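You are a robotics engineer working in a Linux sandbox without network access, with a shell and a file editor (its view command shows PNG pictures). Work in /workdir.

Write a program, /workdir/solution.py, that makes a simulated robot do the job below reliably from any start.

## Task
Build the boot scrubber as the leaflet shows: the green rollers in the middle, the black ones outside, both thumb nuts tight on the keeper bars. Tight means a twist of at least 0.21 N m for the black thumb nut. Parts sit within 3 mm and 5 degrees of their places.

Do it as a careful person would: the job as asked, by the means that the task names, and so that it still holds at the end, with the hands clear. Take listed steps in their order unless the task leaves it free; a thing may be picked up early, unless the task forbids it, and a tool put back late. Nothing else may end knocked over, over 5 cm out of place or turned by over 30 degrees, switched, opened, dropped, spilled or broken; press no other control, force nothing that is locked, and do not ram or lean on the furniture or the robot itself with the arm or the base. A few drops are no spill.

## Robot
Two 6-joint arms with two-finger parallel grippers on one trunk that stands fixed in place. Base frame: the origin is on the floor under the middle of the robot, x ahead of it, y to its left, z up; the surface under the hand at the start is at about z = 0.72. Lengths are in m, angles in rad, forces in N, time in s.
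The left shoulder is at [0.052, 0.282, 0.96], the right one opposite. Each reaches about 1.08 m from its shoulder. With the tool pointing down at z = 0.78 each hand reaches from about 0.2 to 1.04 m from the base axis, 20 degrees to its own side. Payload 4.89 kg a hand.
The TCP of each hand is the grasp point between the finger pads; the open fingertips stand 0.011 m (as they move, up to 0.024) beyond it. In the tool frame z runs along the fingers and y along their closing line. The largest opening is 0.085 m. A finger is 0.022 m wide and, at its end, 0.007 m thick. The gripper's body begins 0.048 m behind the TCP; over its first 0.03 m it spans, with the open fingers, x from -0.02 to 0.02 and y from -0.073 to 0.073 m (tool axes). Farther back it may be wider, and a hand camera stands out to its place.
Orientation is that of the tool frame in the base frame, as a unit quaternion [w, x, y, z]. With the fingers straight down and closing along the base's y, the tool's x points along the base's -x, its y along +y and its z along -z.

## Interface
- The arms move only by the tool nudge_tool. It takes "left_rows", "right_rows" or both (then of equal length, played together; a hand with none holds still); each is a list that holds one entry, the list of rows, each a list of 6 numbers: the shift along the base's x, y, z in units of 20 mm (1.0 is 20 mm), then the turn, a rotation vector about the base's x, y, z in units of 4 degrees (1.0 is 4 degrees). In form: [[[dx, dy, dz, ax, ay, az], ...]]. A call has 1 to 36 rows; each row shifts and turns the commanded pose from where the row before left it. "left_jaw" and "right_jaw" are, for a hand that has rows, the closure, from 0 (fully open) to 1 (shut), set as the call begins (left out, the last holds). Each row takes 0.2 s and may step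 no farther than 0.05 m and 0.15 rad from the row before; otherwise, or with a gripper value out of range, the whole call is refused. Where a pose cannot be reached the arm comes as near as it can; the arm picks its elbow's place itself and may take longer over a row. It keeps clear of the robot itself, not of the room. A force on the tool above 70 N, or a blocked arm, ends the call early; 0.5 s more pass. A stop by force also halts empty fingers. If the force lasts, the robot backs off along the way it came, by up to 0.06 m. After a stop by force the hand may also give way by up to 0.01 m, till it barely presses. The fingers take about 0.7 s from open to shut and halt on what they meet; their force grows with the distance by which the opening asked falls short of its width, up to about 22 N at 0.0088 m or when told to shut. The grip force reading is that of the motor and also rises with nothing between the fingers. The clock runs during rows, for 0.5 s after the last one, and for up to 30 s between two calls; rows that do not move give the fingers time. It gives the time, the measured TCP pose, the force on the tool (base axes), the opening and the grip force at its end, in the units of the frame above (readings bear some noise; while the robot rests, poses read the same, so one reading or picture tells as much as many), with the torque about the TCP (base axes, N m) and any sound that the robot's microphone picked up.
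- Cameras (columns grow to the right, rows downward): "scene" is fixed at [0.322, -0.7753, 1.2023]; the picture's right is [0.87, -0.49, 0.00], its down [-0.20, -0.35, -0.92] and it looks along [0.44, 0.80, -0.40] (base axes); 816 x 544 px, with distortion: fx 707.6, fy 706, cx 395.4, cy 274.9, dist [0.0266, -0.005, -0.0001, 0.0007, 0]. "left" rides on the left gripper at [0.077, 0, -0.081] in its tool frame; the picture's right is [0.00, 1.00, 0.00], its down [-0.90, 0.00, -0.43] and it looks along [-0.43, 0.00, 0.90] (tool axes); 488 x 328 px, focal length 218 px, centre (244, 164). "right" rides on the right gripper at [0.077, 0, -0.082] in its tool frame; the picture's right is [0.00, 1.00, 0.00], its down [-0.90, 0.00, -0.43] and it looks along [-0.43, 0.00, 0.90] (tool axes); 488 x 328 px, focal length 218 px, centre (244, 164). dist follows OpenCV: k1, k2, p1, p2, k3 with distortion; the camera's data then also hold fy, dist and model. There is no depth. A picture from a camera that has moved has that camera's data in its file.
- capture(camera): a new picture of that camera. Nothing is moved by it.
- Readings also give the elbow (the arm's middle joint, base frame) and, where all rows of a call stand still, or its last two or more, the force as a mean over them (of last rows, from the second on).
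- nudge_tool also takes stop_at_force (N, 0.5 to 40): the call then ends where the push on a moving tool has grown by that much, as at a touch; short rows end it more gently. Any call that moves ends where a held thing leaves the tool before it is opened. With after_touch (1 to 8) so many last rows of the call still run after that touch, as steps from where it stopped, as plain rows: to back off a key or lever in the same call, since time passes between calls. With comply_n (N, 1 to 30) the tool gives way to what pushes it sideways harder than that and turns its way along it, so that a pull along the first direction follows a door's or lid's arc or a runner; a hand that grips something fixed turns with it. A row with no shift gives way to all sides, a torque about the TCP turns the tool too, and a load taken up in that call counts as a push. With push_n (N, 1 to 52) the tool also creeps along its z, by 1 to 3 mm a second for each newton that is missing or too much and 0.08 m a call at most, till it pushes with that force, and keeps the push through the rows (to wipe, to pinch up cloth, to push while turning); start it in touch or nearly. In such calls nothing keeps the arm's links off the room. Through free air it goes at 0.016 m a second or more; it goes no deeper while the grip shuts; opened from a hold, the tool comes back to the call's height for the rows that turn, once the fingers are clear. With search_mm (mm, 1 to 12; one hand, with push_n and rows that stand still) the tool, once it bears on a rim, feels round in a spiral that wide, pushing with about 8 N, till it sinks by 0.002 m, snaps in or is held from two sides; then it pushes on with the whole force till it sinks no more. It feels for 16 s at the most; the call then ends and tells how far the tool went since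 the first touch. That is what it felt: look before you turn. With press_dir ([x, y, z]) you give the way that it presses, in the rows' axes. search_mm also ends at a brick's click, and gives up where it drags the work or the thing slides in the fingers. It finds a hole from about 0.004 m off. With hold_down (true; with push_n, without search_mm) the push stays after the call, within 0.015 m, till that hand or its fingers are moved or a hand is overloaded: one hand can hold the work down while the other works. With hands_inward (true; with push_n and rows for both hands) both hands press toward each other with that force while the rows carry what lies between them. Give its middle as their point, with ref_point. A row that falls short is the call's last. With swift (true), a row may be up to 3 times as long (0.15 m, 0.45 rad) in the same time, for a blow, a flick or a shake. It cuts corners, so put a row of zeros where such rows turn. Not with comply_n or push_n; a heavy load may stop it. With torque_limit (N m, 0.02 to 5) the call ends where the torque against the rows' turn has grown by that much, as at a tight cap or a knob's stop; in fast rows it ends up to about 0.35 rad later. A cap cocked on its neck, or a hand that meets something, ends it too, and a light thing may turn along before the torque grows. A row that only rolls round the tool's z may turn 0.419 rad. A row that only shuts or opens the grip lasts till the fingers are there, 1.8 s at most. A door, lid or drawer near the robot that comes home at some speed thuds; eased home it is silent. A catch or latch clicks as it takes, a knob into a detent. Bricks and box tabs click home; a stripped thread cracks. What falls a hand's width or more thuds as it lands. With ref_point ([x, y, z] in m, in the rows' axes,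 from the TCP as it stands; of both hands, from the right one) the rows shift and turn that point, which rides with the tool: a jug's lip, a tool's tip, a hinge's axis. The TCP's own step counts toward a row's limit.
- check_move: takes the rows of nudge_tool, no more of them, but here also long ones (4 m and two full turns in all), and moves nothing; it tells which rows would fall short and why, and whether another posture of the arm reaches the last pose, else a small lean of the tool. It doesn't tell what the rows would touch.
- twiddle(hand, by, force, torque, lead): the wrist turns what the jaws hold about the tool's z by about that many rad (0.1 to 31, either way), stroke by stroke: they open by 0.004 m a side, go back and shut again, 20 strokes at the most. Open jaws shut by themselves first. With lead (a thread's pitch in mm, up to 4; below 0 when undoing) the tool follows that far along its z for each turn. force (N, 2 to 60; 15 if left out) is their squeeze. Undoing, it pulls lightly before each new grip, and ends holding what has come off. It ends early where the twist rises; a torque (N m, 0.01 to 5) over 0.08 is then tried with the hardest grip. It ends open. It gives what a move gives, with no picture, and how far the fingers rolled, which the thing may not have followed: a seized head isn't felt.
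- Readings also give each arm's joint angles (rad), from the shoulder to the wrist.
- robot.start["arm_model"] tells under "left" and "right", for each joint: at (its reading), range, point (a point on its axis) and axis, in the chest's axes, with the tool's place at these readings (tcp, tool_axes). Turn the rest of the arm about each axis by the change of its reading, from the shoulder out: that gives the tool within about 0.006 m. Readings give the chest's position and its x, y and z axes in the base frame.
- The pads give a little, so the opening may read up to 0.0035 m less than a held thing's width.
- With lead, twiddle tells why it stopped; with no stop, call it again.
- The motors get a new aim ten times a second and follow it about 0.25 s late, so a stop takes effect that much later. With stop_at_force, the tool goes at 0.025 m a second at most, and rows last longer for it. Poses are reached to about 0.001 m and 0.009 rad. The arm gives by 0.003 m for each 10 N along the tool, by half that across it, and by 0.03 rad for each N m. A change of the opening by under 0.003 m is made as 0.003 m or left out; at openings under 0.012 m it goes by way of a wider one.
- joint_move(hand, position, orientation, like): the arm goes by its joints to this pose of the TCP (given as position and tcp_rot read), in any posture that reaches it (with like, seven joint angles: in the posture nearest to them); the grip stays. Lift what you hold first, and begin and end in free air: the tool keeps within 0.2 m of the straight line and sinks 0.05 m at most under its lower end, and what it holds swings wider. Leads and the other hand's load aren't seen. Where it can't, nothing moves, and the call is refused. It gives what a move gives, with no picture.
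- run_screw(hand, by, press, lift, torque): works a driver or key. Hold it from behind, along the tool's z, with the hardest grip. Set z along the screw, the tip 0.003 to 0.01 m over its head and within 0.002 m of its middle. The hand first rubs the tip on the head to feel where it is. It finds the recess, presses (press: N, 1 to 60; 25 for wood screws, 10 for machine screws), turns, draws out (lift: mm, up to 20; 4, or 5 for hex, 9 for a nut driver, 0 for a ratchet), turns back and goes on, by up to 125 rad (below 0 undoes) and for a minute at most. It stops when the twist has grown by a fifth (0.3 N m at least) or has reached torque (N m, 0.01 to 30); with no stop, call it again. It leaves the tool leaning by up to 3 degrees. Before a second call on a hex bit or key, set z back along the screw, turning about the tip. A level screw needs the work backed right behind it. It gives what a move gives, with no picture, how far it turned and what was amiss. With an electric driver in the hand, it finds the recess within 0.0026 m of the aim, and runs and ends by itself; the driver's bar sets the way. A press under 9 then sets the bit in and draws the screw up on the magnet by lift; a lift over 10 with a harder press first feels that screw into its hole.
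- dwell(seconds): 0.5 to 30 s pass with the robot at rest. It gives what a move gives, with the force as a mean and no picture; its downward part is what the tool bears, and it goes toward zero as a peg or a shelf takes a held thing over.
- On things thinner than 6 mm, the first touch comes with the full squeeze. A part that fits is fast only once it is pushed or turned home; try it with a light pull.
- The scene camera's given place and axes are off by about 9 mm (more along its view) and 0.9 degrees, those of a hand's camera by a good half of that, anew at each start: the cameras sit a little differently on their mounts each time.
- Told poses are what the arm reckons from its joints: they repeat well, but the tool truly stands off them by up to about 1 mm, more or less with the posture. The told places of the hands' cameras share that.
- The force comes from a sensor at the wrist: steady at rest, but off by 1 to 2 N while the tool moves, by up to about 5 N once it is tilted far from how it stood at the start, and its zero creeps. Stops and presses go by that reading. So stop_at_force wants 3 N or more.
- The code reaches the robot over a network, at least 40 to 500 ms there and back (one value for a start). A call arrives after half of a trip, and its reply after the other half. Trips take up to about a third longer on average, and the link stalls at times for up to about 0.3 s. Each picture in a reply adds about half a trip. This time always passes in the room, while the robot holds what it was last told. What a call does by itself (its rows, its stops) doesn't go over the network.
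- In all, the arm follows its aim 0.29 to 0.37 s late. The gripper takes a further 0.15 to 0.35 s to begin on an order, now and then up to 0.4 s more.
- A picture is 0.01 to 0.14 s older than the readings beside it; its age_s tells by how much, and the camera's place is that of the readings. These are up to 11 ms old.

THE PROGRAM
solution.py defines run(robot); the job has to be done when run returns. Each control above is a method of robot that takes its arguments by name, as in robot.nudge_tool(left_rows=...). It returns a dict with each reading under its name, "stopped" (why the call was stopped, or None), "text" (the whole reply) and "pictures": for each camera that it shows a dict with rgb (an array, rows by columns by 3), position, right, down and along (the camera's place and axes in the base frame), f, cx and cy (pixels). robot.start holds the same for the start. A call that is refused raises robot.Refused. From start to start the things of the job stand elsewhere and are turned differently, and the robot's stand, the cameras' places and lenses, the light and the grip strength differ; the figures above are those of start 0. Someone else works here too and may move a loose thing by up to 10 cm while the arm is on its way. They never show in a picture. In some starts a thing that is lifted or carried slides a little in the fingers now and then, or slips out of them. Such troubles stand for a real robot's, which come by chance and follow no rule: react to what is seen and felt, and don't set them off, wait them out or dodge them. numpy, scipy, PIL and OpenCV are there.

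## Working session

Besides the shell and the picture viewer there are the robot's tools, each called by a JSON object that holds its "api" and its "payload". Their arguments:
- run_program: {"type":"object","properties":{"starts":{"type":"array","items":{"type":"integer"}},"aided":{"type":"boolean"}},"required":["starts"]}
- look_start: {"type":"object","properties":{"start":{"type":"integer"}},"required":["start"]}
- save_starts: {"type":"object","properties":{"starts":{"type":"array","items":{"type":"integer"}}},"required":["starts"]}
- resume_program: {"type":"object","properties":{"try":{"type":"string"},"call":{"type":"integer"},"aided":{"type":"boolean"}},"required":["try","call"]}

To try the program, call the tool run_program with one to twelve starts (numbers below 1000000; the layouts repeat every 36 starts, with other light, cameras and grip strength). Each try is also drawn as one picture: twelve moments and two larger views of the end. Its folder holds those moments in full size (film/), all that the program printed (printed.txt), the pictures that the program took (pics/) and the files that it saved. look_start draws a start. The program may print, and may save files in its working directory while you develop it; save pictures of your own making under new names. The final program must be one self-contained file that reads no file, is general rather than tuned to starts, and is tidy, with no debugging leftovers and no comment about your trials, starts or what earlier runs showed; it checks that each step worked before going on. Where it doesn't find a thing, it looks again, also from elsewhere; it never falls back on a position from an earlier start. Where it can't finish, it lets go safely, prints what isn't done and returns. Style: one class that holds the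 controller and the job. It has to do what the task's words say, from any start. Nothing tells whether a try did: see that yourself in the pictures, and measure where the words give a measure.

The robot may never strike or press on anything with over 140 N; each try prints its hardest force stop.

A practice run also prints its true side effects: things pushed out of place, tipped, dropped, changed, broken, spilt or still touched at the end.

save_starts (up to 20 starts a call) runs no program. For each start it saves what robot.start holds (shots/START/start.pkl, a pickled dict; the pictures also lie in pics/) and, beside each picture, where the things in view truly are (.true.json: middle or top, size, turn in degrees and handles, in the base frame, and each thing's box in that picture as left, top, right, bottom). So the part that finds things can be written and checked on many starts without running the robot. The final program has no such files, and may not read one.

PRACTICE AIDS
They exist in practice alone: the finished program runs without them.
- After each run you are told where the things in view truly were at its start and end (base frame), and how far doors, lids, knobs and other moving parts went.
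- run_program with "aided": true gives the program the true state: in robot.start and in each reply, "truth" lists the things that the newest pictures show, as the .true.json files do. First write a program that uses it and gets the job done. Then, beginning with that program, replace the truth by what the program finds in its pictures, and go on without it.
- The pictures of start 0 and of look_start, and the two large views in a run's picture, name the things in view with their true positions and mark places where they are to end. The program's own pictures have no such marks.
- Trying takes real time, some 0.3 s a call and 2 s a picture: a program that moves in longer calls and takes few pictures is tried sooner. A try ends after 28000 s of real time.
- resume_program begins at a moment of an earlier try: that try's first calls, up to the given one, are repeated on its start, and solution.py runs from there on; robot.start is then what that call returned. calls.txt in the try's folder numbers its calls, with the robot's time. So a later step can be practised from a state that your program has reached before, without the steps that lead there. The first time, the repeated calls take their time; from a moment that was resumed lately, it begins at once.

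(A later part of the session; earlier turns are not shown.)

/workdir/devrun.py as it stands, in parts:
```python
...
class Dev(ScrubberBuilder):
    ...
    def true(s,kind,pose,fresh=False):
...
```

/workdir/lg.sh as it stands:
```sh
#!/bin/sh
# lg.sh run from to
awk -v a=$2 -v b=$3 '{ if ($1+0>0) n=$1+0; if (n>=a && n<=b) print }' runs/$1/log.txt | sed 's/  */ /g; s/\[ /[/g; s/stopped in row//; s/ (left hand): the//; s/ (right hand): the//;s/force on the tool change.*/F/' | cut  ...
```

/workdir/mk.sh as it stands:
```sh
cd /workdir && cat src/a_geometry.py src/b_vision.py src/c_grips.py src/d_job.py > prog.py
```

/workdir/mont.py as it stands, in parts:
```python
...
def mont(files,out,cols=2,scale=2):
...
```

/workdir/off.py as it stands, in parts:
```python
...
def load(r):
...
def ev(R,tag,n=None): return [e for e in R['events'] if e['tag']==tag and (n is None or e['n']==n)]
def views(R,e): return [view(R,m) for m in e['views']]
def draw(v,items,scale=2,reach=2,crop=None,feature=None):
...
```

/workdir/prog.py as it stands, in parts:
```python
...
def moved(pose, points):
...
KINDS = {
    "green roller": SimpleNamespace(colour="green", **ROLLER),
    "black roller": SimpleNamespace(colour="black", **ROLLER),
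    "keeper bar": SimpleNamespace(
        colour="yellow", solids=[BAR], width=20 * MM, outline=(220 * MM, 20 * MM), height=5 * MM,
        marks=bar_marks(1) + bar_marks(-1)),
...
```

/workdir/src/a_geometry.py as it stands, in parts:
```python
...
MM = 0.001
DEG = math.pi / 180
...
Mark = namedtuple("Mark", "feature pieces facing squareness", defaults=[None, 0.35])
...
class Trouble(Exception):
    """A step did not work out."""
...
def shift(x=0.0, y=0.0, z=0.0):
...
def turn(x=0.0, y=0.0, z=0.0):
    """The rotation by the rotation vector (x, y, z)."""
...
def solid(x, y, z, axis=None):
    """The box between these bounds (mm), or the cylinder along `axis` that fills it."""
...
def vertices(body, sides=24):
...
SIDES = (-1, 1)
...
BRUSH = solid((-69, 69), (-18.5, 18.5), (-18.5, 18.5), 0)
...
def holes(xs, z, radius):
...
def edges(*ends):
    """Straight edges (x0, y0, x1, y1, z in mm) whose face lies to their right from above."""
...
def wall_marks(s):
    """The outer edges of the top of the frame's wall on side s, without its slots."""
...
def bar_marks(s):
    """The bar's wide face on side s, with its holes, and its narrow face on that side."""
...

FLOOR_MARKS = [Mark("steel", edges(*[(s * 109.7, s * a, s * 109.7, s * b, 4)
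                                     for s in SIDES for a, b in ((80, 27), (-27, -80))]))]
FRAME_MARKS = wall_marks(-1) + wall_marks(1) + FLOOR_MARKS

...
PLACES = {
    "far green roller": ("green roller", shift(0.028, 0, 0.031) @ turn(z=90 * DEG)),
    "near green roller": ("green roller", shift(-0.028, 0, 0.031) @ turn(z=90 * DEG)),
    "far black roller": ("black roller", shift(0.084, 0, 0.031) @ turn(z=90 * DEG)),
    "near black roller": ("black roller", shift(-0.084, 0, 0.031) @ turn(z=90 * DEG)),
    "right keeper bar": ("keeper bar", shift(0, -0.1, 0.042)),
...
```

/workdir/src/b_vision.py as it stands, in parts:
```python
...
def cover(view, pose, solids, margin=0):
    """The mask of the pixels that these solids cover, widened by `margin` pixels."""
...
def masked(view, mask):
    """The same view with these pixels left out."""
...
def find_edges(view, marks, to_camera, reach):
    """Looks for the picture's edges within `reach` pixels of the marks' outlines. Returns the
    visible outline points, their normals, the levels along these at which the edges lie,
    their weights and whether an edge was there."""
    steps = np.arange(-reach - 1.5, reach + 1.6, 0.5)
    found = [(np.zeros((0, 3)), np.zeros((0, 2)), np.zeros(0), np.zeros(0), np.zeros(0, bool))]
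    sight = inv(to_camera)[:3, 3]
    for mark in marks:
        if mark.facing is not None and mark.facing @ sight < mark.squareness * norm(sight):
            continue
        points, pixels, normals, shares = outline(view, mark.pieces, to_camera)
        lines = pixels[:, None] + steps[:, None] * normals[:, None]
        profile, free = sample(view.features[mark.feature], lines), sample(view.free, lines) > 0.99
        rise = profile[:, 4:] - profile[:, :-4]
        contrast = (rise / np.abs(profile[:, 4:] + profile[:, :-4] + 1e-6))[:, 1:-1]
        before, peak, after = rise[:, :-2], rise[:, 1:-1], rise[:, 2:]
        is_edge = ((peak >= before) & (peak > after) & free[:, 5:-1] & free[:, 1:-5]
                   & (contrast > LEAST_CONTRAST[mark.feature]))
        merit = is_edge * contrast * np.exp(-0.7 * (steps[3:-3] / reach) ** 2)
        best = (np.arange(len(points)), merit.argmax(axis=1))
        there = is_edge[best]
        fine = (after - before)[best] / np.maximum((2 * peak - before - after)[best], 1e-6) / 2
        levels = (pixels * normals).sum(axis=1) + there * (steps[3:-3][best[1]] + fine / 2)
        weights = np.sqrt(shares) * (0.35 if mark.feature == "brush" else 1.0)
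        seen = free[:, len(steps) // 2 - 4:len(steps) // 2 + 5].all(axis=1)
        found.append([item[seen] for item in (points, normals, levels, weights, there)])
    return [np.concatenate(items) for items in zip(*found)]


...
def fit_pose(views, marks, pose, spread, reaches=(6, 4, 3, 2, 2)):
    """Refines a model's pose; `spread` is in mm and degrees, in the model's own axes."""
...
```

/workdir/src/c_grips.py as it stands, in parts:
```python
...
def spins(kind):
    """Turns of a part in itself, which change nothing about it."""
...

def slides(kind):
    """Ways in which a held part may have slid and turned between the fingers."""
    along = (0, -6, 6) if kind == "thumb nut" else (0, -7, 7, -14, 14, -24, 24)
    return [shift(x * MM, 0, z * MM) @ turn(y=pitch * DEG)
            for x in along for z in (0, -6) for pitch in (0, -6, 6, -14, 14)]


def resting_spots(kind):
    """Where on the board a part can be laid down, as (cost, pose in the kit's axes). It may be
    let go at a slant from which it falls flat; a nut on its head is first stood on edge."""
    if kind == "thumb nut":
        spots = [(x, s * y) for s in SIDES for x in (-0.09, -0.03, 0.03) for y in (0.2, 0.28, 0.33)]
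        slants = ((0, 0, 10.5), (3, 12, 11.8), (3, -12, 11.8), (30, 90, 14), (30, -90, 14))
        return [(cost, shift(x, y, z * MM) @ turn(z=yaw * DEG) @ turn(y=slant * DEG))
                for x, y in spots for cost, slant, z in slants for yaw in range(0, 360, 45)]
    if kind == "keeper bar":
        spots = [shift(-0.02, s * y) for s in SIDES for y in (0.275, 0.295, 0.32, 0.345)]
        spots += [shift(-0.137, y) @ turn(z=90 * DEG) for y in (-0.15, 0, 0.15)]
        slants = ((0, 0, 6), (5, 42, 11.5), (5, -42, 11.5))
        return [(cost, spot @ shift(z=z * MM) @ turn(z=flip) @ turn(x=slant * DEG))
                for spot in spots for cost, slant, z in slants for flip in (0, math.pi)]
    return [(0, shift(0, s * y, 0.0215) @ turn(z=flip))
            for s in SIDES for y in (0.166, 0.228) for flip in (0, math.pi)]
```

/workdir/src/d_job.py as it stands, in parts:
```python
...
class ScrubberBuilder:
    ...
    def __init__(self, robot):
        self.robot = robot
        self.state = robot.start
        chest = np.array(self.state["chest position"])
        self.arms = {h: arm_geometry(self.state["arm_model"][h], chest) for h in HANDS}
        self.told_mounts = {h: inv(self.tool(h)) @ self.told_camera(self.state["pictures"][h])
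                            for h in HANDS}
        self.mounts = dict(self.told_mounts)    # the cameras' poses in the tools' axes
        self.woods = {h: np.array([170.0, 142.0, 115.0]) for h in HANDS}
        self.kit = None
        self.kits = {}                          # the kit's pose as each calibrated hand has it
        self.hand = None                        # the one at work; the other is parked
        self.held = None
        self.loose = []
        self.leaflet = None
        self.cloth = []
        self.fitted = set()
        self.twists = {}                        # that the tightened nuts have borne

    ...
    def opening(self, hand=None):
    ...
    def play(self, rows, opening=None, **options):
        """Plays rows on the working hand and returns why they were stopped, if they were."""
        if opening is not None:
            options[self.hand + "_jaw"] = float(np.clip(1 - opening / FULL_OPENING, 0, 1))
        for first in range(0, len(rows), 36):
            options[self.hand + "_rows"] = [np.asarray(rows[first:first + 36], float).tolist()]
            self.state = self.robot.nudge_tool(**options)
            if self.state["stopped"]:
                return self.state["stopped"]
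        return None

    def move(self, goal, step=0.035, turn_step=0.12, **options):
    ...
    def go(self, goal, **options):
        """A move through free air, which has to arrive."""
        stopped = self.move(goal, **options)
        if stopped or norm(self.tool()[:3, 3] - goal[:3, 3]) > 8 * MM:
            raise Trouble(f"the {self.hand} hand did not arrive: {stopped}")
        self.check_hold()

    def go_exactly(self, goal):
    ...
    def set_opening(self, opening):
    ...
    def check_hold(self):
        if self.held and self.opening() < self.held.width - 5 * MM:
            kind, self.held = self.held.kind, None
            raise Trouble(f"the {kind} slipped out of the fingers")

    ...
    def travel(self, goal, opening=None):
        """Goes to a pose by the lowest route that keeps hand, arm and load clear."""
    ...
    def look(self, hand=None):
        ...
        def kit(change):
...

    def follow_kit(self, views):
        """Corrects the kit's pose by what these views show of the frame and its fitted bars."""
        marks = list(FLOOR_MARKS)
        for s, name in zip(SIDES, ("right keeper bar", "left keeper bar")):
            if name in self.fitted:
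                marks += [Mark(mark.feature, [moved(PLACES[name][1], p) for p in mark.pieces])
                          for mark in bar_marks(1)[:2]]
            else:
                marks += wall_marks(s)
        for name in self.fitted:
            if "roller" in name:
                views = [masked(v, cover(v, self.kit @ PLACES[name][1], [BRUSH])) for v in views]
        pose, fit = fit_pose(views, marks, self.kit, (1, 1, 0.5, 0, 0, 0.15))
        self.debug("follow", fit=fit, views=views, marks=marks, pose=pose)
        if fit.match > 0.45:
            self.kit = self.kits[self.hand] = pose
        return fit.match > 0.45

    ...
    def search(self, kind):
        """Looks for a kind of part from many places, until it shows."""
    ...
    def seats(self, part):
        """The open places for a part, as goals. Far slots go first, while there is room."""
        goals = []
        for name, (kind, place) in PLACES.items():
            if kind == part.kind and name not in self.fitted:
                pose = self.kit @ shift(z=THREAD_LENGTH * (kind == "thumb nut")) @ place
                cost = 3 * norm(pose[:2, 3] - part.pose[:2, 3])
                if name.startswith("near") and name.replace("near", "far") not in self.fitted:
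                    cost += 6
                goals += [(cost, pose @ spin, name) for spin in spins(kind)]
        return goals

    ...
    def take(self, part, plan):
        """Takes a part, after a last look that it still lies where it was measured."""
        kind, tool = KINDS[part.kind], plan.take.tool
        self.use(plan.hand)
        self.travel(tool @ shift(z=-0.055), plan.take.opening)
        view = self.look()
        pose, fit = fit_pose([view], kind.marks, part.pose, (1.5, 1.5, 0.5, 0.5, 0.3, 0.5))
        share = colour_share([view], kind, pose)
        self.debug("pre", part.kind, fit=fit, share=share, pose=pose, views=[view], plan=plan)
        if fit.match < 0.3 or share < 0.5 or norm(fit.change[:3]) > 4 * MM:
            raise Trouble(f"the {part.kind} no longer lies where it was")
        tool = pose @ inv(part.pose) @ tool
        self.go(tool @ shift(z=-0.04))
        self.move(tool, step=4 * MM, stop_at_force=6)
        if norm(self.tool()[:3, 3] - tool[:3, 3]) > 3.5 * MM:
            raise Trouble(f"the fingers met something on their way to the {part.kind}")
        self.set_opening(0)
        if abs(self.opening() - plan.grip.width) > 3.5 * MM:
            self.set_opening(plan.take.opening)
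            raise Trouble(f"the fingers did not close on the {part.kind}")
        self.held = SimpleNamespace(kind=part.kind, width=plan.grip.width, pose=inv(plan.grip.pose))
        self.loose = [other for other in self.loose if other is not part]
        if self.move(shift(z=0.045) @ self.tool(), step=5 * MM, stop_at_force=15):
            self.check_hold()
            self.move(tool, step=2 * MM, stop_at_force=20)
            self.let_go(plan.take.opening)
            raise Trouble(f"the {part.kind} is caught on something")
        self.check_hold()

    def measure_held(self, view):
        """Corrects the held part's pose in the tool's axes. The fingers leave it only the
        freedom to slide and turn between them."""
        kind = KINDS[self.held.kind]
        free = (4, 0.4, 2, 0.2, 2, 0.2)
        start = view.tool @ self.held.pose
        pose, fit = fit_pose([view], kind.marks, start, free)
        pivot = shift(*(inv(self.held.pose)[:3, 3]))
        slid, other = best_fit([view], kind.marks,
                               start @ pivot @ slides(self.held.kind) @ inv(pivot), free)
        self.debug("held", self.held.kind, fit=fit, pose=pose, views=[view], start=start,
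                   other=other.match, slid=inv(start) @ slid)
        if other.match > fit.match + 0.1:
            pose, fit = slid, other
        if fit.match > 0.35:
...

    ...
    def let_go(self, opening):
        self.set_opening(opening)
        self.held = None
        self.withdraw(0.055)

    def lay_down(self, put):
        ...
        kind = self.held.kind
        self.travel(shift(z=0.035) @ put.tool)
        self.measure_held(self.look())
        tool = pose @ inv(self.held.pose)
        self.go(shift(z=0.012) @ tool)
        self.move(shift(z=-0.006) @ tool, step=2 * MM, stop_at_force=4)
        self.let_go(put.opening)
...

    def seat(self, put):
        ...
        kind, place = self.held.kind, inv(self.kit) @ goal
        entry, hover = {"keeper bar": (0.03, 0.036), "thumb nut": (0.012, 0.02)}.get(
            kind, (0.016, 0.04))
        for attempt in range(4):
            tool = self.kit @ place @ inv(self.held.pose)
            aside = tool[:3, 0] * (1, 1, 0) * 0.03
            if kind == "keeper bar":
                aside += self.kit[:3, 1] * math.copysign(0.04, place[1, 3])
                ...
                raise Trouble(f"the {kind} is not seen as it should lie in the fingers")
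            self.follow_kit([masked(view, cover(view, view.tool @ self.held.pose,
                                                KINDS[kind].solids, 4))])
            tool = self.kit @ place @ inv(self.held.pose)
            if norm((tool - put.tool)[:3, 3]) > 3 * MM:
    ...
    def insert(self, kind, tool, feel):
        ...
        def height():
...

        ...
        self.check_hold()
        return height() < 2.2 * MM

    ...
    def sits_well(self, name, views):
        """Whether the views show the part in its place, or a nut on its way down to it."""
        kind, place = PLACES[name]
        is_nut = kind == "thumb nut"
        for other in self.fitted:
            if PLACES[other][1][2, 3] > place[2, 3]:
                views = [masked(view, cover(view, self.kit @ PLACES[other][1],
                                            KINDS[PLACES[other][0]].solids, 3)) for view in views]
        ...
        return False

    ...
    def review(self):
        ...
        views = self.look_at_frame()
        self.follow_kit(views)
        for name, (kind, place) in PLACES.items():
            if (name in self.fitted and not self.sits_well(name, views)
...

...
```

```bash
cd /workdir && cat > t5.py <<'EOF'
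from off import *
R=load('014_start1');ims=[]
M=KINDS['green roller'].marks
e=ev(R,'held',110)[0];v=views(R,e)[0]
c=(moved(e['start'],(-.02,0,0)),130,310)
ims=[draw(v,[],3,crop=c),draw(v,[(M,e['start'])],3,crop=c),draw(v,[(M,e['start']@e['slid'])],3,crop=c),draw(v,[(M,e['start'])],3,crop=c,feature='brush')]
mont(ims,'view/a.png',4,1)
EOF
python3 t5.py; grep -h "held" runs/014_*/log.txt | sed 's/  */ /g; s/\[ /[/g' | cut -c1-170
```

```text
 75 t139 r held green roller m0.83 n74 d[0. 0.4 1.7][-0. -0.4 -0. ] err[-0.6 0.5 1.1] dyaw 0.1 other 0.84 [0. 0.4 1.5] -0
110 t206 r held green roller m0.61 n73 d[0.4 0.2 -0.5][-0. -1.7 0. ] err[-1.6 1.4 0.2] dyaw 0.9 other 0.78 [2. 0.1 -3. ] -7
177 t351 l held green roller m0.66 n86 d[-0.3 0.2 1.4][0. -0.1 -0.2] err[0.1 -0.4 1.8] dyaw -0.4 other 0.79 [0.7 0.5 -0.9] -3
187 t366 l held green roller m0.76 n83 d[-0.4 -0.2 1. ][-0. 1.2 0. ] err[0.6 -0.4 0.3] dyaw -1.5 other 0.77 [-0.4 -0.3 1.5] 1
223 t450 l held black roller m0.88 n83 d[0.4 0.3 0.7][0. -1.3 -0.2] err[-0. -0.8 0.4] dyaw -0.0 other 0.89 [0.5 0.2 1.2] -2
259 t529 r held black roller m0.69 n73 d[0.3 0.1 0.4][-0. -2.3 0.2] err[-1.1 1.5 0.7] dyaw 0.9 other 0.78 [1.3 0. -1.6] -5
269 t544 r held black roller m0.71 n72 d[0. 0.1 -0.2][-0. -0.5 0.1] err[-1.1 1.5 1. ] dyaw 1.5 other 0.80 [1. 0.1 -2. ] -3
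303 t625 r held keeper bar m0.90 n110 d[0.1 0.5 0.2][-0. -0.3 -0.1] err[0.1 1.2 -0.6] dyaw -0.3 tilt 0/0 other 0.90 [0.1 0.5 0.2] -0
337 t698 l held keeper bar m0.90 n122 d[-0. 0.2 -0. ][-0. -0.1 -0.2] err[-0.5 -0.6 0. ] dyaw -0.4 tilt 0/1 other 0.90 [-0. 0.2 -0. ] -0
374 t781 l held thumb nut m0.93 n37 d[0.5 0.2 0.6][-0. -0.2 0. ] err[-0.5 -0.1 0. ] tilt 0/1 other 0.93 [0.5 0.2 0.6] -0
428 t1059 r held thumb nut m0.91 n35 d[-0.8 0.2 0.8][0. -1. 0.] err[-0.1 0.2 0.9] tilt 1/4 other 0.92 [-0.9 0.3 0.9] -1
 75 t157 r held green roller m0.77 n73 d[0.4 -0.1 1. ][-0. -0.5 0.2] err[0.6 -0.5 0.1] dyaw -0.1 other 0.78 [0.6 -0. 2. ] -2
110 t229 r held green roller m0.57 n73 d[-0. -0. 1.1][-0. 0. 0.2] err[0.4 0.5 0.1] dyaw 0.3 other 0.77 [2.1 -0.4 -1.6] -5
120 t245 r held green roller m0.79 n68 d[-0.5 0.2 0.9][0. -1.1 -0.1] err[0.8 1.3 -2.9] dyaw 2.1 other 0.80 [-0.4 0.1 2.5] -2
156 t323 r held black roller m0.78 n73 d[0.4 -0.1 0.8][-0. -0.5 0.2] err[0.4 0.1 0.8] dyaw -0.0 other 0.80 [0.8 -0.1 1.2] -2
191 t404 r held black roller m0.61 n73 d[0. -0.2 1.9][-0. -0.5 0.3] err[-0.1 0. 0.9] dyaw 0.4 other 0.79 [2. -0.5 -0.7] -5
201 t420 r held black roller m0.79 n67 d[-0.2 0.2 0.7][0. -1. 0.] err[1. 1.8 -1.6] dyaw 2.0 other 0.79 [-0.2 0.2 0.9] -1
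235 t501 r held keeper bar m0.88 n111 d[0.1 0.1 0.5][0. -0.5 -0.1] err[-0.1 -0.2 -0.9] dyaw 0.3 tilt 1/0 other 0.88 [0.1 0.1 0.5] -0
269 t580 l held keeper bar m0.88 n131 d[-0.7 -0.3 -1.2][0. -0.1 0.1] err[0.7 -0.5 -0.7] dyaw -0.1 tilt 0/0 other 0.88 [-0.6 -0.3 -1.3] -0
307 t667 l held thumb nut m0.95 n35 d[-1.2 -0.1 -0.1][-0. -0.4 0. ] err[0.1 0.1 0.8] tilt 90/89 other 0.96 [-1.2 -0.2 -0.1] -1
330 t719 l held thumb nut m0.94 n29 d[2.3 -0.2 -0.2][-0. 0. -0.] err[1.7 -0.3 0.9] tilt 12/13 other 0.97 [-1.6 -0.3 0.6] -6
353 t771 l held thumb nut m0.96 n35 d[0.6 -0.2 -0.5][-0. 0.2 0. ] err[0.1 -0.6 0.6] tilt 0/1 other 0.97 [0.7 -0.2 -0.6] 0
407 >> Trying again: the right hand did not arrive: stopped in row 14 (right hand): the held thing left the tool; the commanded pose is now the measured one.
451 t1158 r held thumb nut m0.95 n35 d[-0. -0.1 0. ][-0. -0.3 -0. ] err[-0.2 -0.5 0.2] tilt 0/1 other 0.94 [0. -0.1 -0. ] -0
 75 t122 r held green roller m0.81 n82 d[-0.4 0.2 1.2][0. -0.6 -0.2] err[-0.1 1.4 1.2] dyaw 0.5 other 0.84 [-0. 0.2 1.5] -2
110 t179 r held green roller m0.78 n80 d[-0.2 0.1 0.7][0. -1.6 -0. ] err[-0.3 1.3 -0.1] dyaw 0.3 other 0.78 [-0.2 0.1 1. ] -2
145 t245 r held black roller m0.82 n82 d[-0.1 0.2 0.6][-0. -0.5 -0. ] err[-0.3 1. 0.7] dyaw -0.0 other 0.87 [0.3 0.2 0.3] -2
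180 t310 r held black roller m0.72 n80 d[0.3 0.1 0.1][-0. -1.5 0.1] err[0.1 1.2 0. ] dyaw 0.6 other 0.78 [1.3 -0.1 -1.6] -4
190 t323 r held black roller m0.73 n79 d[0. 0. 0.3][0. -0.4 0.1] err[-0.1 1.3 -0.1] dyaw 0.9 other 0.79 [0.8 -0.1 -1.4] -3
225 t396 l held keeper bar m0.88 n126 d[0. 0.6 -0.6][-0. -0.1 0. ] err[0.9 0.3 -0.7] dyaw 0.0 tilt 0/171 other 0.88 [0.1 0.6 -0.6] -0
235 t410 l held keeper bar m0.88 n129 d[0.1 -0.2 -0.5][0. -0.9 -0. ] err[0.6 -0. -0.3] dyaw -0.2 tilt 1/176 other 0.88 [0.1 -0.3 -0.6] -1
269 t473 r held keeper bar m0.88 n115 d[0.5 0.4 0.3][-0. 0.1 0. ] err[0.4 0.7 -0.8] dyaw -0.0 tilt 0/0 other 0.88 [0.5 0.5 0.3] 0
308 t544 l held thumb nut m0.87 n27 d[4.8 -0. 0.3][-0. 2.5 0. ] err[4. -0.7 -1.3] tilt 14/14 other 0.92 [6.1 -0. 0. ] 3
331 t586 l held thumb nut m0.95 n36 d[1. 0.1 0.1][-0. 0.1 0. ] err[0.6 0.2 1.1] tilt 0/2 other 0.96 [1. 0.2 0.1] 0
341 t596 l held thumb nut m0.95 n36 d[0. 0.1 -0. ][-0. 0. 0.] err[0.8 -0.1 0.8] tilt 0/2 other 0.95 [0. 0.1 -0. ] 0
409 t872 r held thumb nut m0.90 n36 d[0.5 0.2 -0.7][0. 0.4 -0. ] err[-0.5 -0.2 0.7] tilt 0/0 other 0.90 [0.6 0.2 -0.9] 1
```

View /workdir/view/a.png

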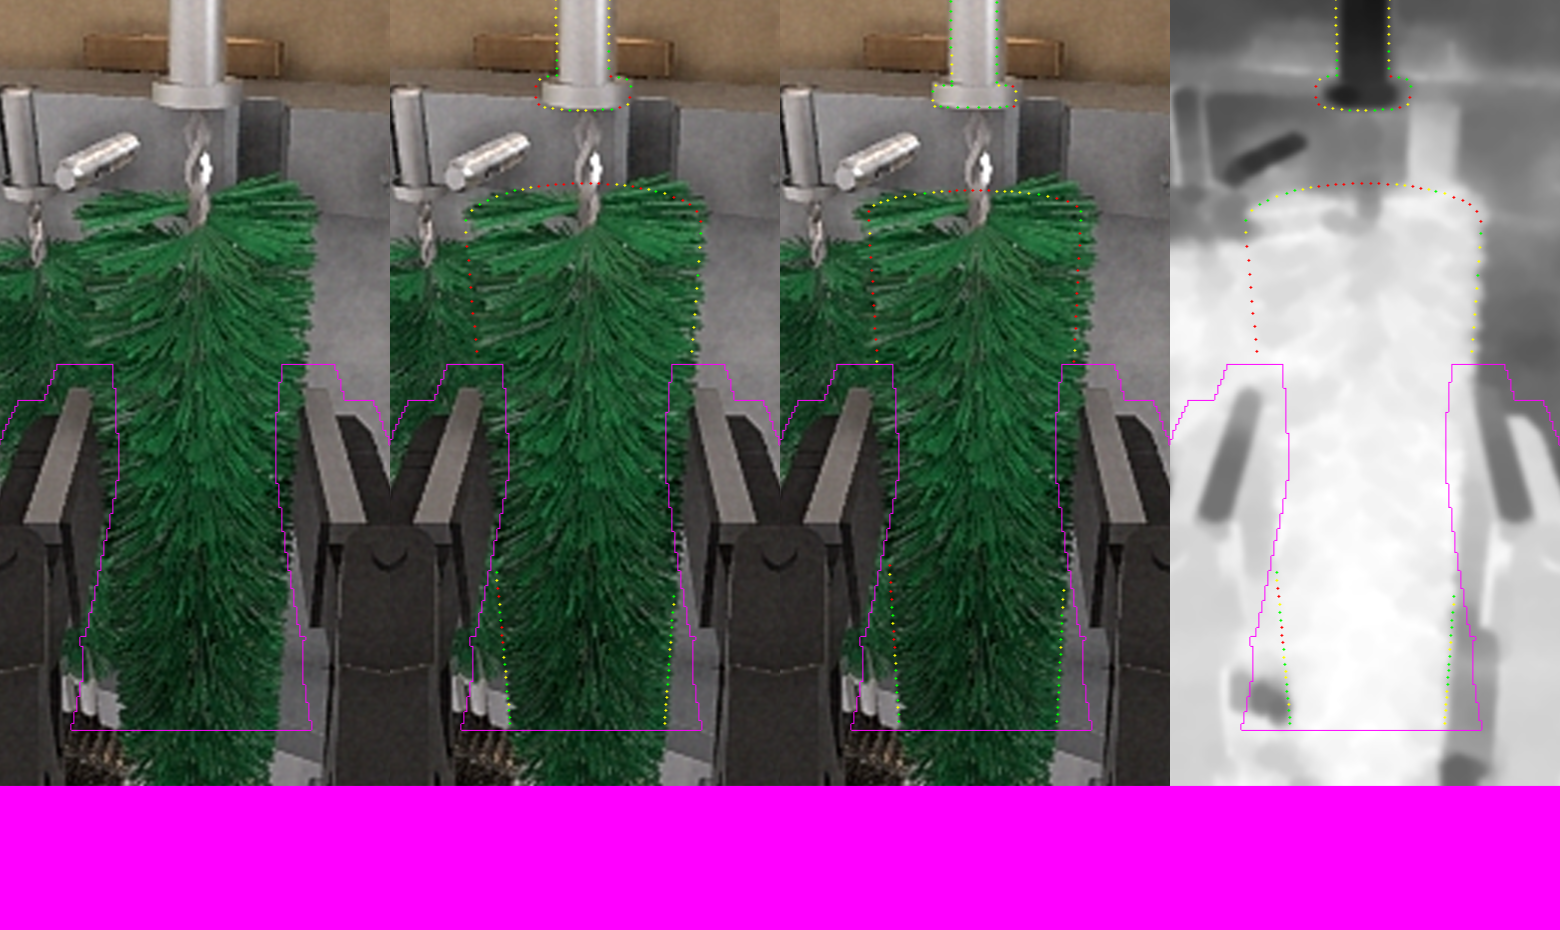

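```bash
cd /workdir && sh lg.sh 014_start18 213 245 | grep -v "sits"; echo; sh lg.sh 014_start18 285 375 | grep -v "sits.*\(roller\|bar\)"; echo; sh lg.sh 014_start15 395 465 | grep -v "sits.*\(roller\|bar\)"
```

```text
215 t378 l inspect keeper bar m0.81 n383 d[0. 0. 0.2][0.7 0.1 0. ] share 0.84 err[1.1 0.4 0.1] dyaw -1.3 tilt 5/170
218 t385 l pre keeper bar m0.91 n205 d[-0.6 -0.2 -0.1][0. -0.1 0.1] share 0.88 err[1.6 -0. -0.1] dyaw -1.2 tilt 5/170
 plan 3.4 grip[0. 0. 22.8] pitch0 take c0.3 w36 lean5 put c0.6 w29 lean0 left keeper bar
225 t396 l held keeper bar m0.88 n126 d[0. 0.6 -0.6][-0. -0.1 0. ] err[0.9 0.3 -0.7] dyaw 0.0 tilt 0/171 other 0.88 [0.1 0.6 -0.6] -0
225 t396 l follow m0.88 n67 d[-0.3 0.4 -0.1][0. 0. 0.] err[-0.2 -0.1 0.6] -0.13
230 t402 l entry left keeper bar
231 t406 l insert keeper bar h6.0 F[0.3, -0.8, -1.2] T[0.13, 0.05, 0.01] w20.8 g34.0  20 F
235 t410 l held keeper bar m0.88 n129 d[0.1 -0.2 -0.5][0. -0.9 -0. ] err[0.6 -0. -0.3] dyaw -0.2 tilt 1/176 other 0.88 [0.1 -0.3 -0.6] -1
235 t410 l follow m0.88 n68 d[0.2 0. 0. ][0. 0. 0.] err[-0. -0.1 0.6] -0.09
240 t416 l entry left keeper bar
241 t421 l insert keeper bar h-0.0 F[0.1, -0.3, 1.4] T[0.01, -0.15, -0.03] w19.9 g33.8  22 F
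241 t421 l seated left keeper bar

286 t501 r follow m0.68 n826 d[-0.7 0. 0.2][0. 0. 0.] err[-0.3 0. -0.2] -0.08
296 t516 l inspect thumb nut m0.64 n135 d[0. 0. 0.][-0.2 -0.2 0. ] share 0.96 err[1. -0.5 1.2] tilt 37/39
301 t530 l pre thumb nut m0.71 n31 d[-0.6 0.4 0.1][0. -0. -0.] share 0.85 err[0.6 -0.8 1.6] tilt 37/39
 plan 10.3 grip[-14.4 0. 14.4] pitch45 take c3.4 w44 lean12 put c5.9 w37 lean33 None
308 t544 l held thumb nut m0.87 n27 d[4.8 -0. 0.3][-0. 2.5 0. ] err[4. -0.7 -1.3] tilt 14/14 other 0.92 [6.1 -0. 0. ] 3
312 >> A thumb nut was laid handier.
321 t566 l inspect thumb nut m0.95 n143 d[0. 0.1 0.2][-0.5 -0.3 0. ] share 0.84 err[0.4 0.3 1.3] tilt 2/0
324 t573 l pre thumb nut m0.97 n38 d[-0.2 0.3 -0. ][-0. -0. 0.] share 0.82 err[0.2 0.7 1.3] tilt 2/0
 plan 0.7 grip[0. 0. 17.9] pitch0 take c0.0 w44 lean2 put c0.7 w37 lean0 left thumb nut
331 t586 l held thumb nut m0.95 n36 d[1. 0.1 0.1][-0. 0.1 0. ] err[0.6 0.2 1.1] tilt 0/2 other 0.96 [1. 0.2 0.1] 0
331 t586 l follow m0.74 n257 d[-0.1 1.2 0.1][0. 0. -0.] err[-0.3 0.9 0.7] -0.18
336 t591 l entry left thumb nut
337 t593 l insert thumb nut h6.4 F[-0.2, -1.2, -0.5] T[0.04, -0.04, -0.01] w27.9 g33.9  8 F
341 t596 l held thumb nut m0.95 n36 d[0. 0.1 -0. ][-0. 0. 0.] err[0.8 -0.1 0.8] tilt 0/2 other 0.95 [0. 0.1 -0. ] 0
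341 t596 l follow m0.73 n254 d[0. -0.1 0.2][0. 0. 0.] err[-0.2 0.8 1. ] -0.17
346 t602 l entry left thumb nut
347 t604 l insert thumb nut h0.0 F[0.6, -0.2, 1.3] T[0.0, 0.01, 0.01] w27.9 g33.7  10 F
347 t604 l seated left thumb nut
358 t622 l follow m0.64 n858 d[-0.1 -0.9 -0.5][0. 0. 0.1] err[-0.3 -0.1 0.5] -0.06
358 t622 l sits left thumb nut m0.91 n98 d[0.2 -0.3 0.5][0.1 0.1 -0. ] share 0.72 err[0. -0.4 1. ] tilt 0/0
361 t693 l twiddle left thumb nut h2.7 F[0.1, -0.5, 0.2] T[0.11, 0.03, -0.02] w41.2 g0.0 rolled 18.151
362 t758 l twiddle left thumb nut h1.3 F[0.0, -1.0, 0.1] T[0.17, 0.02, 0.02] w41.2 g0.1 rolled 15.708
363 t794 l twiddle left thumb nut h0.3 F[-0.1, -0.7, 0.0] T[0.13, 0.0, -0.01] w41.2 g0.0 the twist at the wrist rose to the torque asked for rolled 3.944
366 t799 l bears 0.28 h0.8 F[0.8, -0.1, 0.0] T[0.04, -0.06, -0.22] w27.3 g33.6  3 torque grew by the amount 

399 t1034 r inspect thumb nut m0.73 n114 d[-0.1 -0. 0. ][0.2 -0.2 0. ] share 0.78 err[0.2 -0.6 -0.5] tilt 90/90
402 t1043 r pre thumb nut m0.75 n31 d[-0.4 0.1 -0. ][0. -0. 0.] share 0.90 err[0.3 -0.6 -0.1] tilt 90/90
 plan 12.1 grip[-14.4 0. 14.4] pitch45 take c5.2 w44 lean45 put c6.0 w37 lean33 None
407 >> Trying again: the right hand did not arrive:  14 held thing left the tool; the commanded pose is now the measured one.
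408 >> While laying a part down, the thumb nut slipped out of the fingers.
418 t1084 r follow m0.59 n840 d[-0.4 0.5 0.3][0. 0. 0.2] err[-0.4 -0.1 -0.1] 0.00
418 t1084 r sits left thumb nut m0.81 n93 d[0.3 0.2 -0.6][-0.3 -0.4 0. ] share 0.65 err[-0.1 0.1 -0.8] tilt 1/0
431 t1108 l survey th[52 -341 9]s0.65m0.99
441 t1135 r inspect thumb nut m0.96 n145 d[-0. 0. 0.][-1.5 -0.7 0. ] share 0.82 err[0.1 -0. -0.2] tilt 1/0
444 t1143 r pre thumb nut m0.94 n37 d[-0.1 -0.1 0.1][-0. -0. 0.] share 0.75 err[0.1 -0.1 -0.1] tilt 1/0
 plan 0.8 grip[0. 0. 17.9] pitch0 take c0.0 w44 lean1 put c0.7 w37 lean0 right thumb nut
451 t1158 r held thumb nut m0.95 n35 d[-0. -0.1 0. ][-0. -0.3 -0. ] err[-0.2 -0.5 0.2] tilt 0/1 other 0.94 [0. -0.1 -0. ] -0
451 t1158 r follow m0.65 n264 d[0.1 -1. 0.4][0. 0. -0.1] err[-0.4 -1.1 0.3] -0.08
456 t1166 r entry right thumb nut
457 t1169 r insert thumb nut h-0.3 F[-0.4, 1.0, 1.2] T[-0.05, -0.07, -0.02] w28.0 g43.0  10 F
457 t1169 r seated right thumb nut
```

```bash
cd /workdir && python3 - <<'EOF'
s=open('src/c_grips.py').read()
old=s[s.index('def slides('):s.index('def resting_spots(')]
new='''def slides(kind):
    """Ways in which a held part may have slid and turned between the fingers."""
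    along = (0, -6, 6) if kind == "thumb nut" else (0, -7, 7, -14, 14, -24, 24)
    return [shift(x * MM, 0, z * MM) @ turn(y=pitch * DEG)
            for x in along for z in (0, -6) for pitch in (0, -6, 6, -14, 14)]


'''
s=s.replace(old,new)
open('src/c_grips.py','w').write(s)

s=open('src/d_job.py').read()
s=s.replace('''            self.state = self.robot.nudge_tool(**options)
            if self.state["stopped"]:''','''            self.state = self.robot.nudge_tool(**options)
            self.check_hold()
            if self.state["stopped"]:''')
s=s.replace('''            raise Trouble(f"the {self.hand} hand did not arrive: {stopped}")
        self.check_hold()
''','''            raise Trouble(f"the {self.hand} hand did not arrive: {stopped}")
''')
s=s.replace('''        if self.held and self.opening() < self.held.width - 5 * MM:
''','''        if self.held and (self.opening() < self.held.width - 5 * MM
                          or "left the tool" in (self.state["stopped"] or "")):
''')
s=s.replace('''            self.check_hold()
            self.move(tool, step=2 * MM''','''            self.move(tool, step=2 * MM''')
s=s.replace('''is caught on something")
        self.check_hold()
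''','''is caught on something")
''')
s=s.replace('''        self.check_hold()
        return height()''','''        return height()''')
s=s.replace('''        self.set_opening(opening)
        self.held = None
''','''        self.held = None
        self.set_opening(opening)
''')
s=s.replace('''        self.travel(shift(z=0.035) @ put.tool)
        self.measure_held(self.look())
        tool = pose @ inv(self.held.pose)
        self.go(shift(z=0.012) @ tool)
        self.move(shift(z=-0.006) @ tool, step=2 * MM, stop_at_force=4)''','''        self.travel(shift(z=0.035) @ put.tool)
        self.move(shift(z=-0.006) @ put.tool, step=3 * MM, stop_at_force=4)''')
s=s.replace('''        free = (4, 0.4, 2, 0.2, 2, 0.2)
''','''        free = (4, 0.4, 0.4, 0.2, 0.2, 0.2) if kind.solids[0] is BRUSH else (4, 0.4, 2, 0.2, 2, 0.2)
''')
s=s.replace("if other.match > fit.match + 0.1:","if other.match > fit.match + 0.25:")
s=s.replace('''            aside = tool[:3, 0] * (1, 1, 0) * 0.03
''','''            aside = tool[:3, 0] * (1, 1, 0) * beside
''')
s=s.replace('''        entry, hover = {"keeper bar": (0.03, 0.036), "thumb nut": (0.012, 0.02)}.get(
            kind, (0.016, 0.04))''','''        entry, hover, beside = {"keeper bar": (0.03, 0.036, 0.03),
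                                "thumb nut": (0.012, 0.02, -0.04)}.get(kind, (0.016, 0.04, 0.05))''')
s=s.replace('''                goals += [(cost, pose @ spin, name) for spin in spins(kind)]''','''                goals += [(cost + 20 * abs(spin[1, 2]), pose @ spin, name) for spin in spins(kind)]''')
s=s.replace('''                marks += [Mark(mark.feature, [moved(PLACES[name][1], p) for p in mark.pieces])
                          for mark in bar_marks(1)[:2]]
''','''                marks += fitted_bar_marks(PLACES[name][1])
''')
s=s.replace('''            if "roller" in name:
                views = [masked(v, cover(v, self.kit @ PLACES[name][1], [BRUSH])) for v in views]
''','''            kind, place = PLACES[name]
            if kind != "keeper bar":
                views = [masked(view, cover(view, self.kit @ place, KINDS[kind].solids[:1], 3))
                         for view in views]
''')
open('src/d_job.py','w').write(s)
s=open('src/a_geometry.py').read()
s=s.replace('''FLOOR_MARKS = [''','''def fitted_bar_marks(place):
    """The top of a bar in this place, with the pins in their holes and the stud above it."""
    stud = np.vstack(holes([0], 6, 3.5) + holes([0], 19.5, 3))
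    return [Mark("yellow", [moved(place, bar_marks(1)[0].pieces[0])]),
            Mark("hole", [moved(place, piece) for piece in holes((-56, 56), 6, 3.5) + [stud]])]


FLOOR_MARKS = [''',1)
open('src/a_geometry.py','w').write(s)
s=open('devrun.py').read()
s=s.replace("""{math.asin(k['slid'][0,2])/DEG:.0f}\"""","""{math.asin(k['slid'][0,2])/DEG:.0f} start {s.true(a[0],k['start'])}\"""")
open('devrun.py','w').write(s)
EOF
sh mk.sh; cat > t5.py <<'EOF'
from off import *
for r in('014_start18','014_start15'):
  R=load(r)
  for e in ev(R,'follow'):
    if 'left keeper bar' in e['fitted'] and 'right keeper bar' in e['fitted']:
        V=views(R,e);kit=e['kit']
        for name in e['fitted']:
            kind,place=PLACES[name]
            if kind!='keeper bar': V=[masked(v,cover(v,kit@place,KINDS[kind].solids[:1],3)) for v in V]
        M=FLOOR_MARKS+fitted_bar_marks(PLACES['left keeper bar'][1])+fitted_bar_marks(PLACES['right keeper bar'][1])
        p,f=fit_pose(V,M,kit,(1,1,.5,0,0,.15));T=[t for t in V[0].meta['truth'] if t['name'].endswith('frame')]
        print(e['n'],len(V),'%.2f'%f.match,(p[:3,3]-T[0]['centre']+[0,0,.031])*1000 if T else '','was %.2f'%e['fit'][1],(e['pose'][:3,3]-T[0]['centre']+[0,0,.031])*1000 if T else '')
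        if e['n']==286: mont([draw(v,[(M,p)],3,crop=(moved(kit,(0,.1,.04)),200,200)) for v in V],'view/a.png',3,.8)
print({k for c in R['calls'] for k in c[2]}-set(R['calls'][1][2]))
EOF
python3 t5.py
```

```text
286 3 0.68 [-0.2  0.  -0.2] was 0.68 [-0.3  0.  -0.2]
331 1 0.63 [-0.3  0.9  0.7] was 0.74 [-0.3  0.9  0.7]
341 1 0.62 [-0.2  0.8  1. ] was 0.73 [-0.2  0.8  1. ]
358 3 0.69 [-0.3 -0.1  0.5] was 0.64 [-0.3 -0.1  0.5]
377 3 0.69 [-0.2 -0.   0.4] was 0.63 [-0.3 -0.   0.4]
409 1 0.62 [ 0.  -0.4 -0.1] was 0.65 [ 0.  -0.4 -0.1]
426 3 0.68 [-0.8  0.2 -0.1] was 0.58 [-0.8  0.2 -0.1]
445 3 0.68 [-0.7  0.4 -0.2] was 0.59 [-0.6  0.4 -0.2]
286 3 0.66 [ 0.1 -0.5 -0. ] was 0.66 [ 0.  -0.5  0. ]
353 1 0.65 [-0.1  0.7  0.3] was 0.74 [-0.1  0.7  0.3]
370 3 0.67 [ 0.  -0.3  0.1] was 0.63 [-0.1 -0.3  0.1]
389 3 0.69 [ 0.2 -0.2  0.1] was 0.64 [ 0.  -0.2  0.1]
418 3 0.64 [-0.2 -0.1 -0.2] was 0.59 [-0.4 -0.1 -0.1]
451 1 0.61 [-0.4 -1.1  0.3] was 0.65 [-0.4 -1.1  0.3]
468 3 0.66 [-0.3  0.  -0. ] was 0.57 [-0.5  0.  -0. ]
487 3 0.65 [-0.3  0.1 -0.2] was 0.55 [-0.5  0.  -0.2]
{'right_mean force', 'fingers rolled', 'stopped in row 13 (right hand)', 'stopped in row 14 (right hand)', 'the right tool went since the first touch', "left joints allow a turn about the tool's z of", 'strokes', 'stopped in row 23 (right hand)', 'stopped in row 8 (left hand)', 'stopped in row 11 (left hand)', 'left_mean force', 'stopped in row 2 (right hand)', 'taken', 'stopped in row 3 (left hand)', 'stopped in row 11 (right hand)', 'stopped in row 9 (left hand)', 'stopped in row 10 (right hand)', 'stopped in row 12 (right hand)'}
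```

View /workdir/view/a.png

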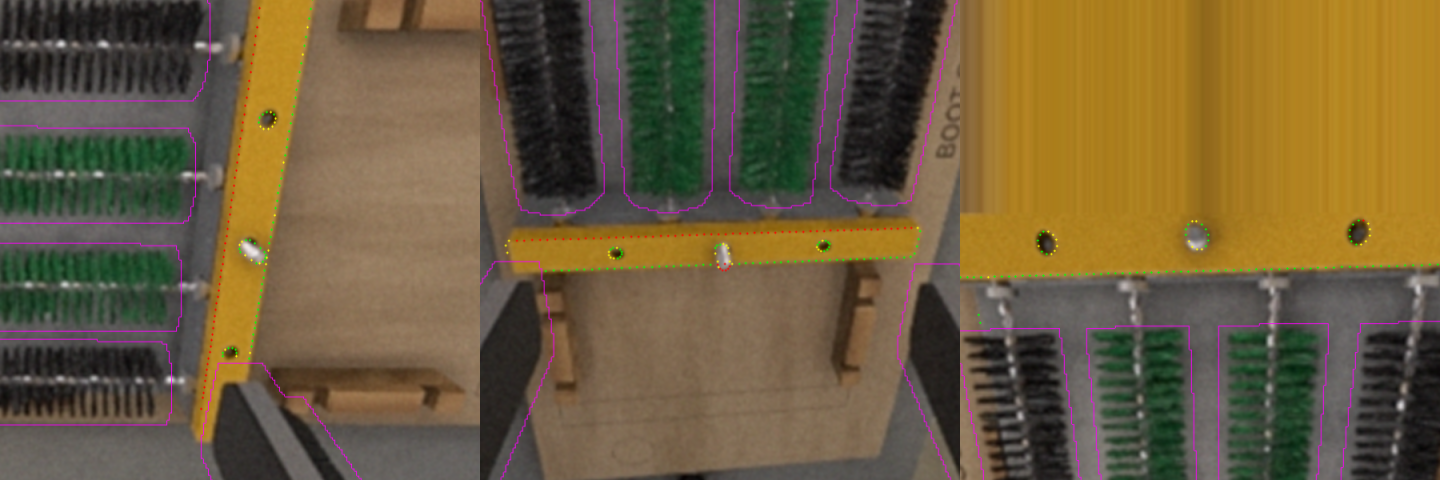

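```bash
cd /workdir && python3 - <<'EOF'
s=open('src/a_geometry.py').read()
old=s[s.index('def fitted_bar_marks'):s.index('FLOOR_MARKS = [')]
new='''def fitted_bar_marks(side):
    """The top of the bar on this side of the frame: its pins in their holes, its stud, and
    its long edges, each only where no side face shows under it."""
    stud = np.vstack(holes([0], 48, 3.5) + holes([0], 61.5, 3))
    marks = [Mark("hole", holes((-56, 56), 48, 3.5) + [stud])]
    marks += [Mark("yellow", edges((s * -108, s * 10, s * 108, s * 10, 48)), np.array([0, -s, 0]), 0)
              for s in SIDES]
    return [mark._replace(pieces=[piece + (0, side * 0.1, 0) for piece in mark.pieces])
            for mark in marks]


'''
s=s.replace(old,new)
open('src/a_geometry.py','w').write(s)
s=open('src/b_vision.py').read()
s=s.replace('''    sight = inv(to_camera)[:3, 3]
    for mark in marks:
''','''    eye = inv(to_camera)[:3, 3]
    for mark in marks:
        sight = eye - np.vstack(mark.pieces).mean(axis=0)
''')
open('src/b_vision.py','w').write(s)
s=open('src/d_job.py').read()
s=s.replace('''            if name in self.fitted:
                marks += fitted_bar_marks(PLACES[name][1])
            else:
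                marks += wall_marks(s)
''','''            marks += fitted_bar_marks(s) if name in self.fitted else wall_marks(s)
''')
open('src/d_job.py','w').write(s)
EOF
sh mk.sh; sed -i "s/fitted_bar_marks(PLACES\['left keeper bar'\]\[1\])/fitted_bar_marks(1)/; s/fitted_bar_marks(PLACES\['right keeper bar'\]\[1\])/fitted_bar_marks(-1)/; s/^print({k.*//" t5.py; python3 t5.py
```

```text
286 3 0.89 [-0.2  0.1  0. ] was 0.68 [-0.3  0.  -0.2]
331 1 0.71 [-0.3  0.9  0.8] was 0.74 [-0.3  0.9  0.7]
341 1 0.71 [-0.2  0.8  0.9] was 0.73 [-0.2  0.8  1. ]
358 3 0.90 [-0.3  0.   0.7] was 0.64 [-0.3 -0.1  0.5]
377 3 0.90 [-0.2 -0.   0.7] was 0.63 [-0.3 -0.   0.4]
409 1 0.74 [-0.  -0.3 -0.1] was 0.65 [ 0.  -0.4 -0.1]
426 3 0.91 [-0.7  0.3  0.1] was 0.58 [-0.8  0.2 -0.1]
445 3 0.92 [-0.7  0.5  0.1] was 0.59 [-0.6  0.4 -0.2]
286 3 0.86 [ 0.1 -0.3  0.2] was 0.66 [ 0.  -0.5  0. ]
353 1 0.70 [-0.2  0.7  0.4] was 0.74 [-0.1  0.7  0.3]
370 3 0.88 [-0.  -0.1  0.3] was 0.63 [-0.1 -0.3  0.1]
389 3 0.89 [ 0.1 -0.2  0.2] was 0.64 [ 0.  -0.2  0.1]
418 3 0.87 [-0.3 -0.1 -0. ] was 0.59 [-0.4 -0.1 -0.1]
451 1 0.75 [-0.4 -1.   0.2] was 0.65 [-0.4 -1.1  0.3]
468 3 0.90 [-0.4  0.1  0.2] was 0.57 [-0.5  0.  -0. ]
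487 3 0.90 [-0.4  0.1  0. ] was 0.55 [-0.5  0.  -0.2]
```

```bash
cd /workdir && cat > t5.py <<'EOF'
from off import *
R=load('014_start18');e=ev(R,'follow',331)[0];v=views(R,e)[0];kit=e['kit']
M=FLOOR_MARKS+fitted_bar_marks(1)+fitted_bar_marks(-1)
print(v.tool.round(3),(inv(kit)@v.camera)[:3,3])
mont([draw(v,[(M,kit)],2)],'view/a.png',1,1)
EOF
python3 t5.py
```

```text
[[-1.   0.3 -0.   0.7]
 [ 0.3  1.  -0.   0. ]
 [ 0.  -0.  -1.   0.8]
 [ 0.   0.   0.   1. ]] [-0.1  0.1  0.2]
```

View /workdir/view/a.png

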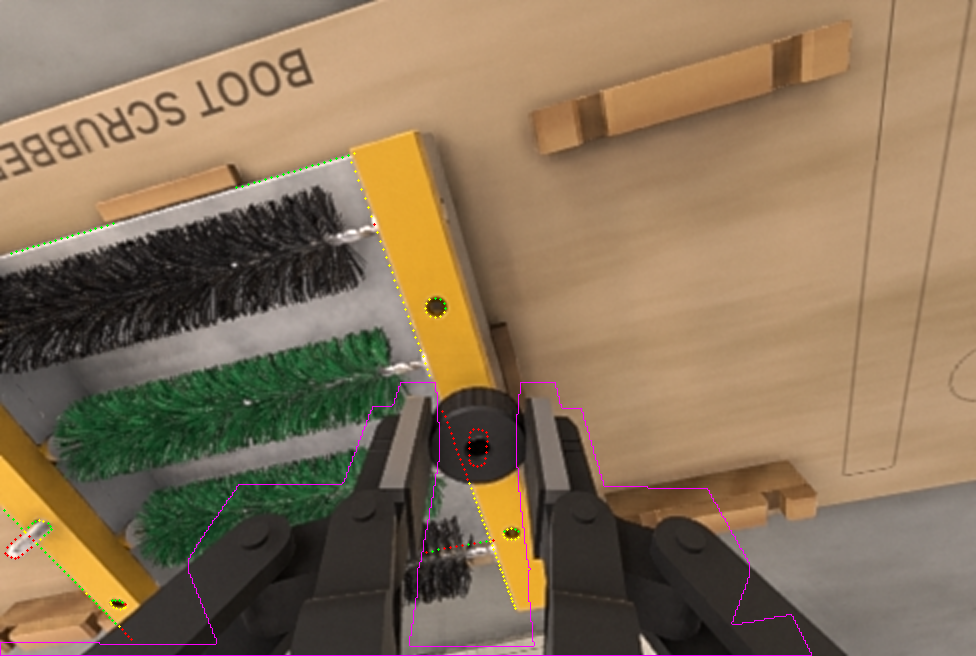

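```bash
cd /workdir && python3 - <<'EOF'
s=open('src/a_geometry.py').read()
s=s.replace('''FRAME_MARKS = wall''','''STUD_MARKS = [Mark("hole", [vertices(solid((-3, 3), (s * 97, s * 103), (48, 61.7), 2), 12)])
              for s in SIDES]
FRAME_MARKS = wall''')
open('src/a_geometry.py','w').write(s)
s=open('src/d_job.py').read()
old=s[s.index('    def follow_kit'):s.index('        for name in self.fitted:\n            kind, place = PLACES[name]\n            if kind != "keeper bar"')]
new='''    def frame_marks(self):
        """What shows of the frame, with the bars that are on it."""
        marks = list(FLOOR_MARKS)
        for s, name in zip(SIDES, ("right keeper bar", "left keeper bar")):
            marks += fitted_bar_marks(s) if name in self.fitted else wall_marks(s)
        return marks

    def follow_kit(self, views, marks):
        """Corrects the kit's pose by what these views show of its marks."""
'''
s=s.replace(old,new)
s=s.replace('''            self.follow_kit([masked(view, cover(view, view.tool @ self.held.pose,
                                                KINDS[kind].solids, 4))])
''','''            load = cover(view, view.tool @ self.held.pose, KINDS[kind].solids, 4)
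            self.follow_kit([masked(view, load)], self.frame_marks() if kind != "thumb nut"
                            else [STUD_MARKS[int(place[1, 3] > 0)]])
''')
s=s.replace("        self.follow_kit(views)\n","        self.follow_kit(views, self.frame_marks())\n")
open('src/d_job.py','w').write(s)
EOF
sh mk.sh; python3 -c "import prog"; cat > sm.py <<'EOF'
import sys,glob,re
for r in sys.argv[1:]:
  for d in sorted(glob.glob(f'runs/{r}*')):
    L=[re.sub(r'\[ ','[',re.sub(' +',' ',l.strip())) for l in open(d+'/log.txt')]
    print('==',d)
    def vec(l,key):
        m=re.search(key+r'\[([^\]]*)\]',l);return [float(x) for x in m.group(1).split()] if m else [0,0,0]
    for i,l in enumerate(L):
        w=l.split();tag=w[3] if len(w)>3 else '';m=re.search(r' m(\d\.\d\d) ',l);m=float(m.group(1)) if m else 1
        e=max(map(abs,vec(l,'err')));show='>>' in l and 'Built' not in l or 'Error' in l or 'File' in l
        if tag=='calib': show=m<.85
        if tag in('inspect','pre','held'): show=m<.55 or e>2.2
        if tag=='held': show|=max(map(abs,vec(l,'start err')))>2.2
        if tag=='follow': show=m<.6 or e>1.7
        if tag=='sits': show=m<.5 or sum(x*x for x in vec(l,' d'))>2.2**2 or float(re.search(r'share (\S+)',l).group(1))<.55
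        if tag in('insert','search'): show=tag=='search' or abs(float(re.search(r' h(\S+)',l).group(1)))>1.6
        if tag=='bears': show='torque grew' not in l
        if w[0]=='plan': show=float(w[1])>5
        if show: print(re.sub(r'stopped in row| \((left|right) hand\): the|force on the tool change.*',' ',l)[:190])
EOF
```

```text
(no output)
```

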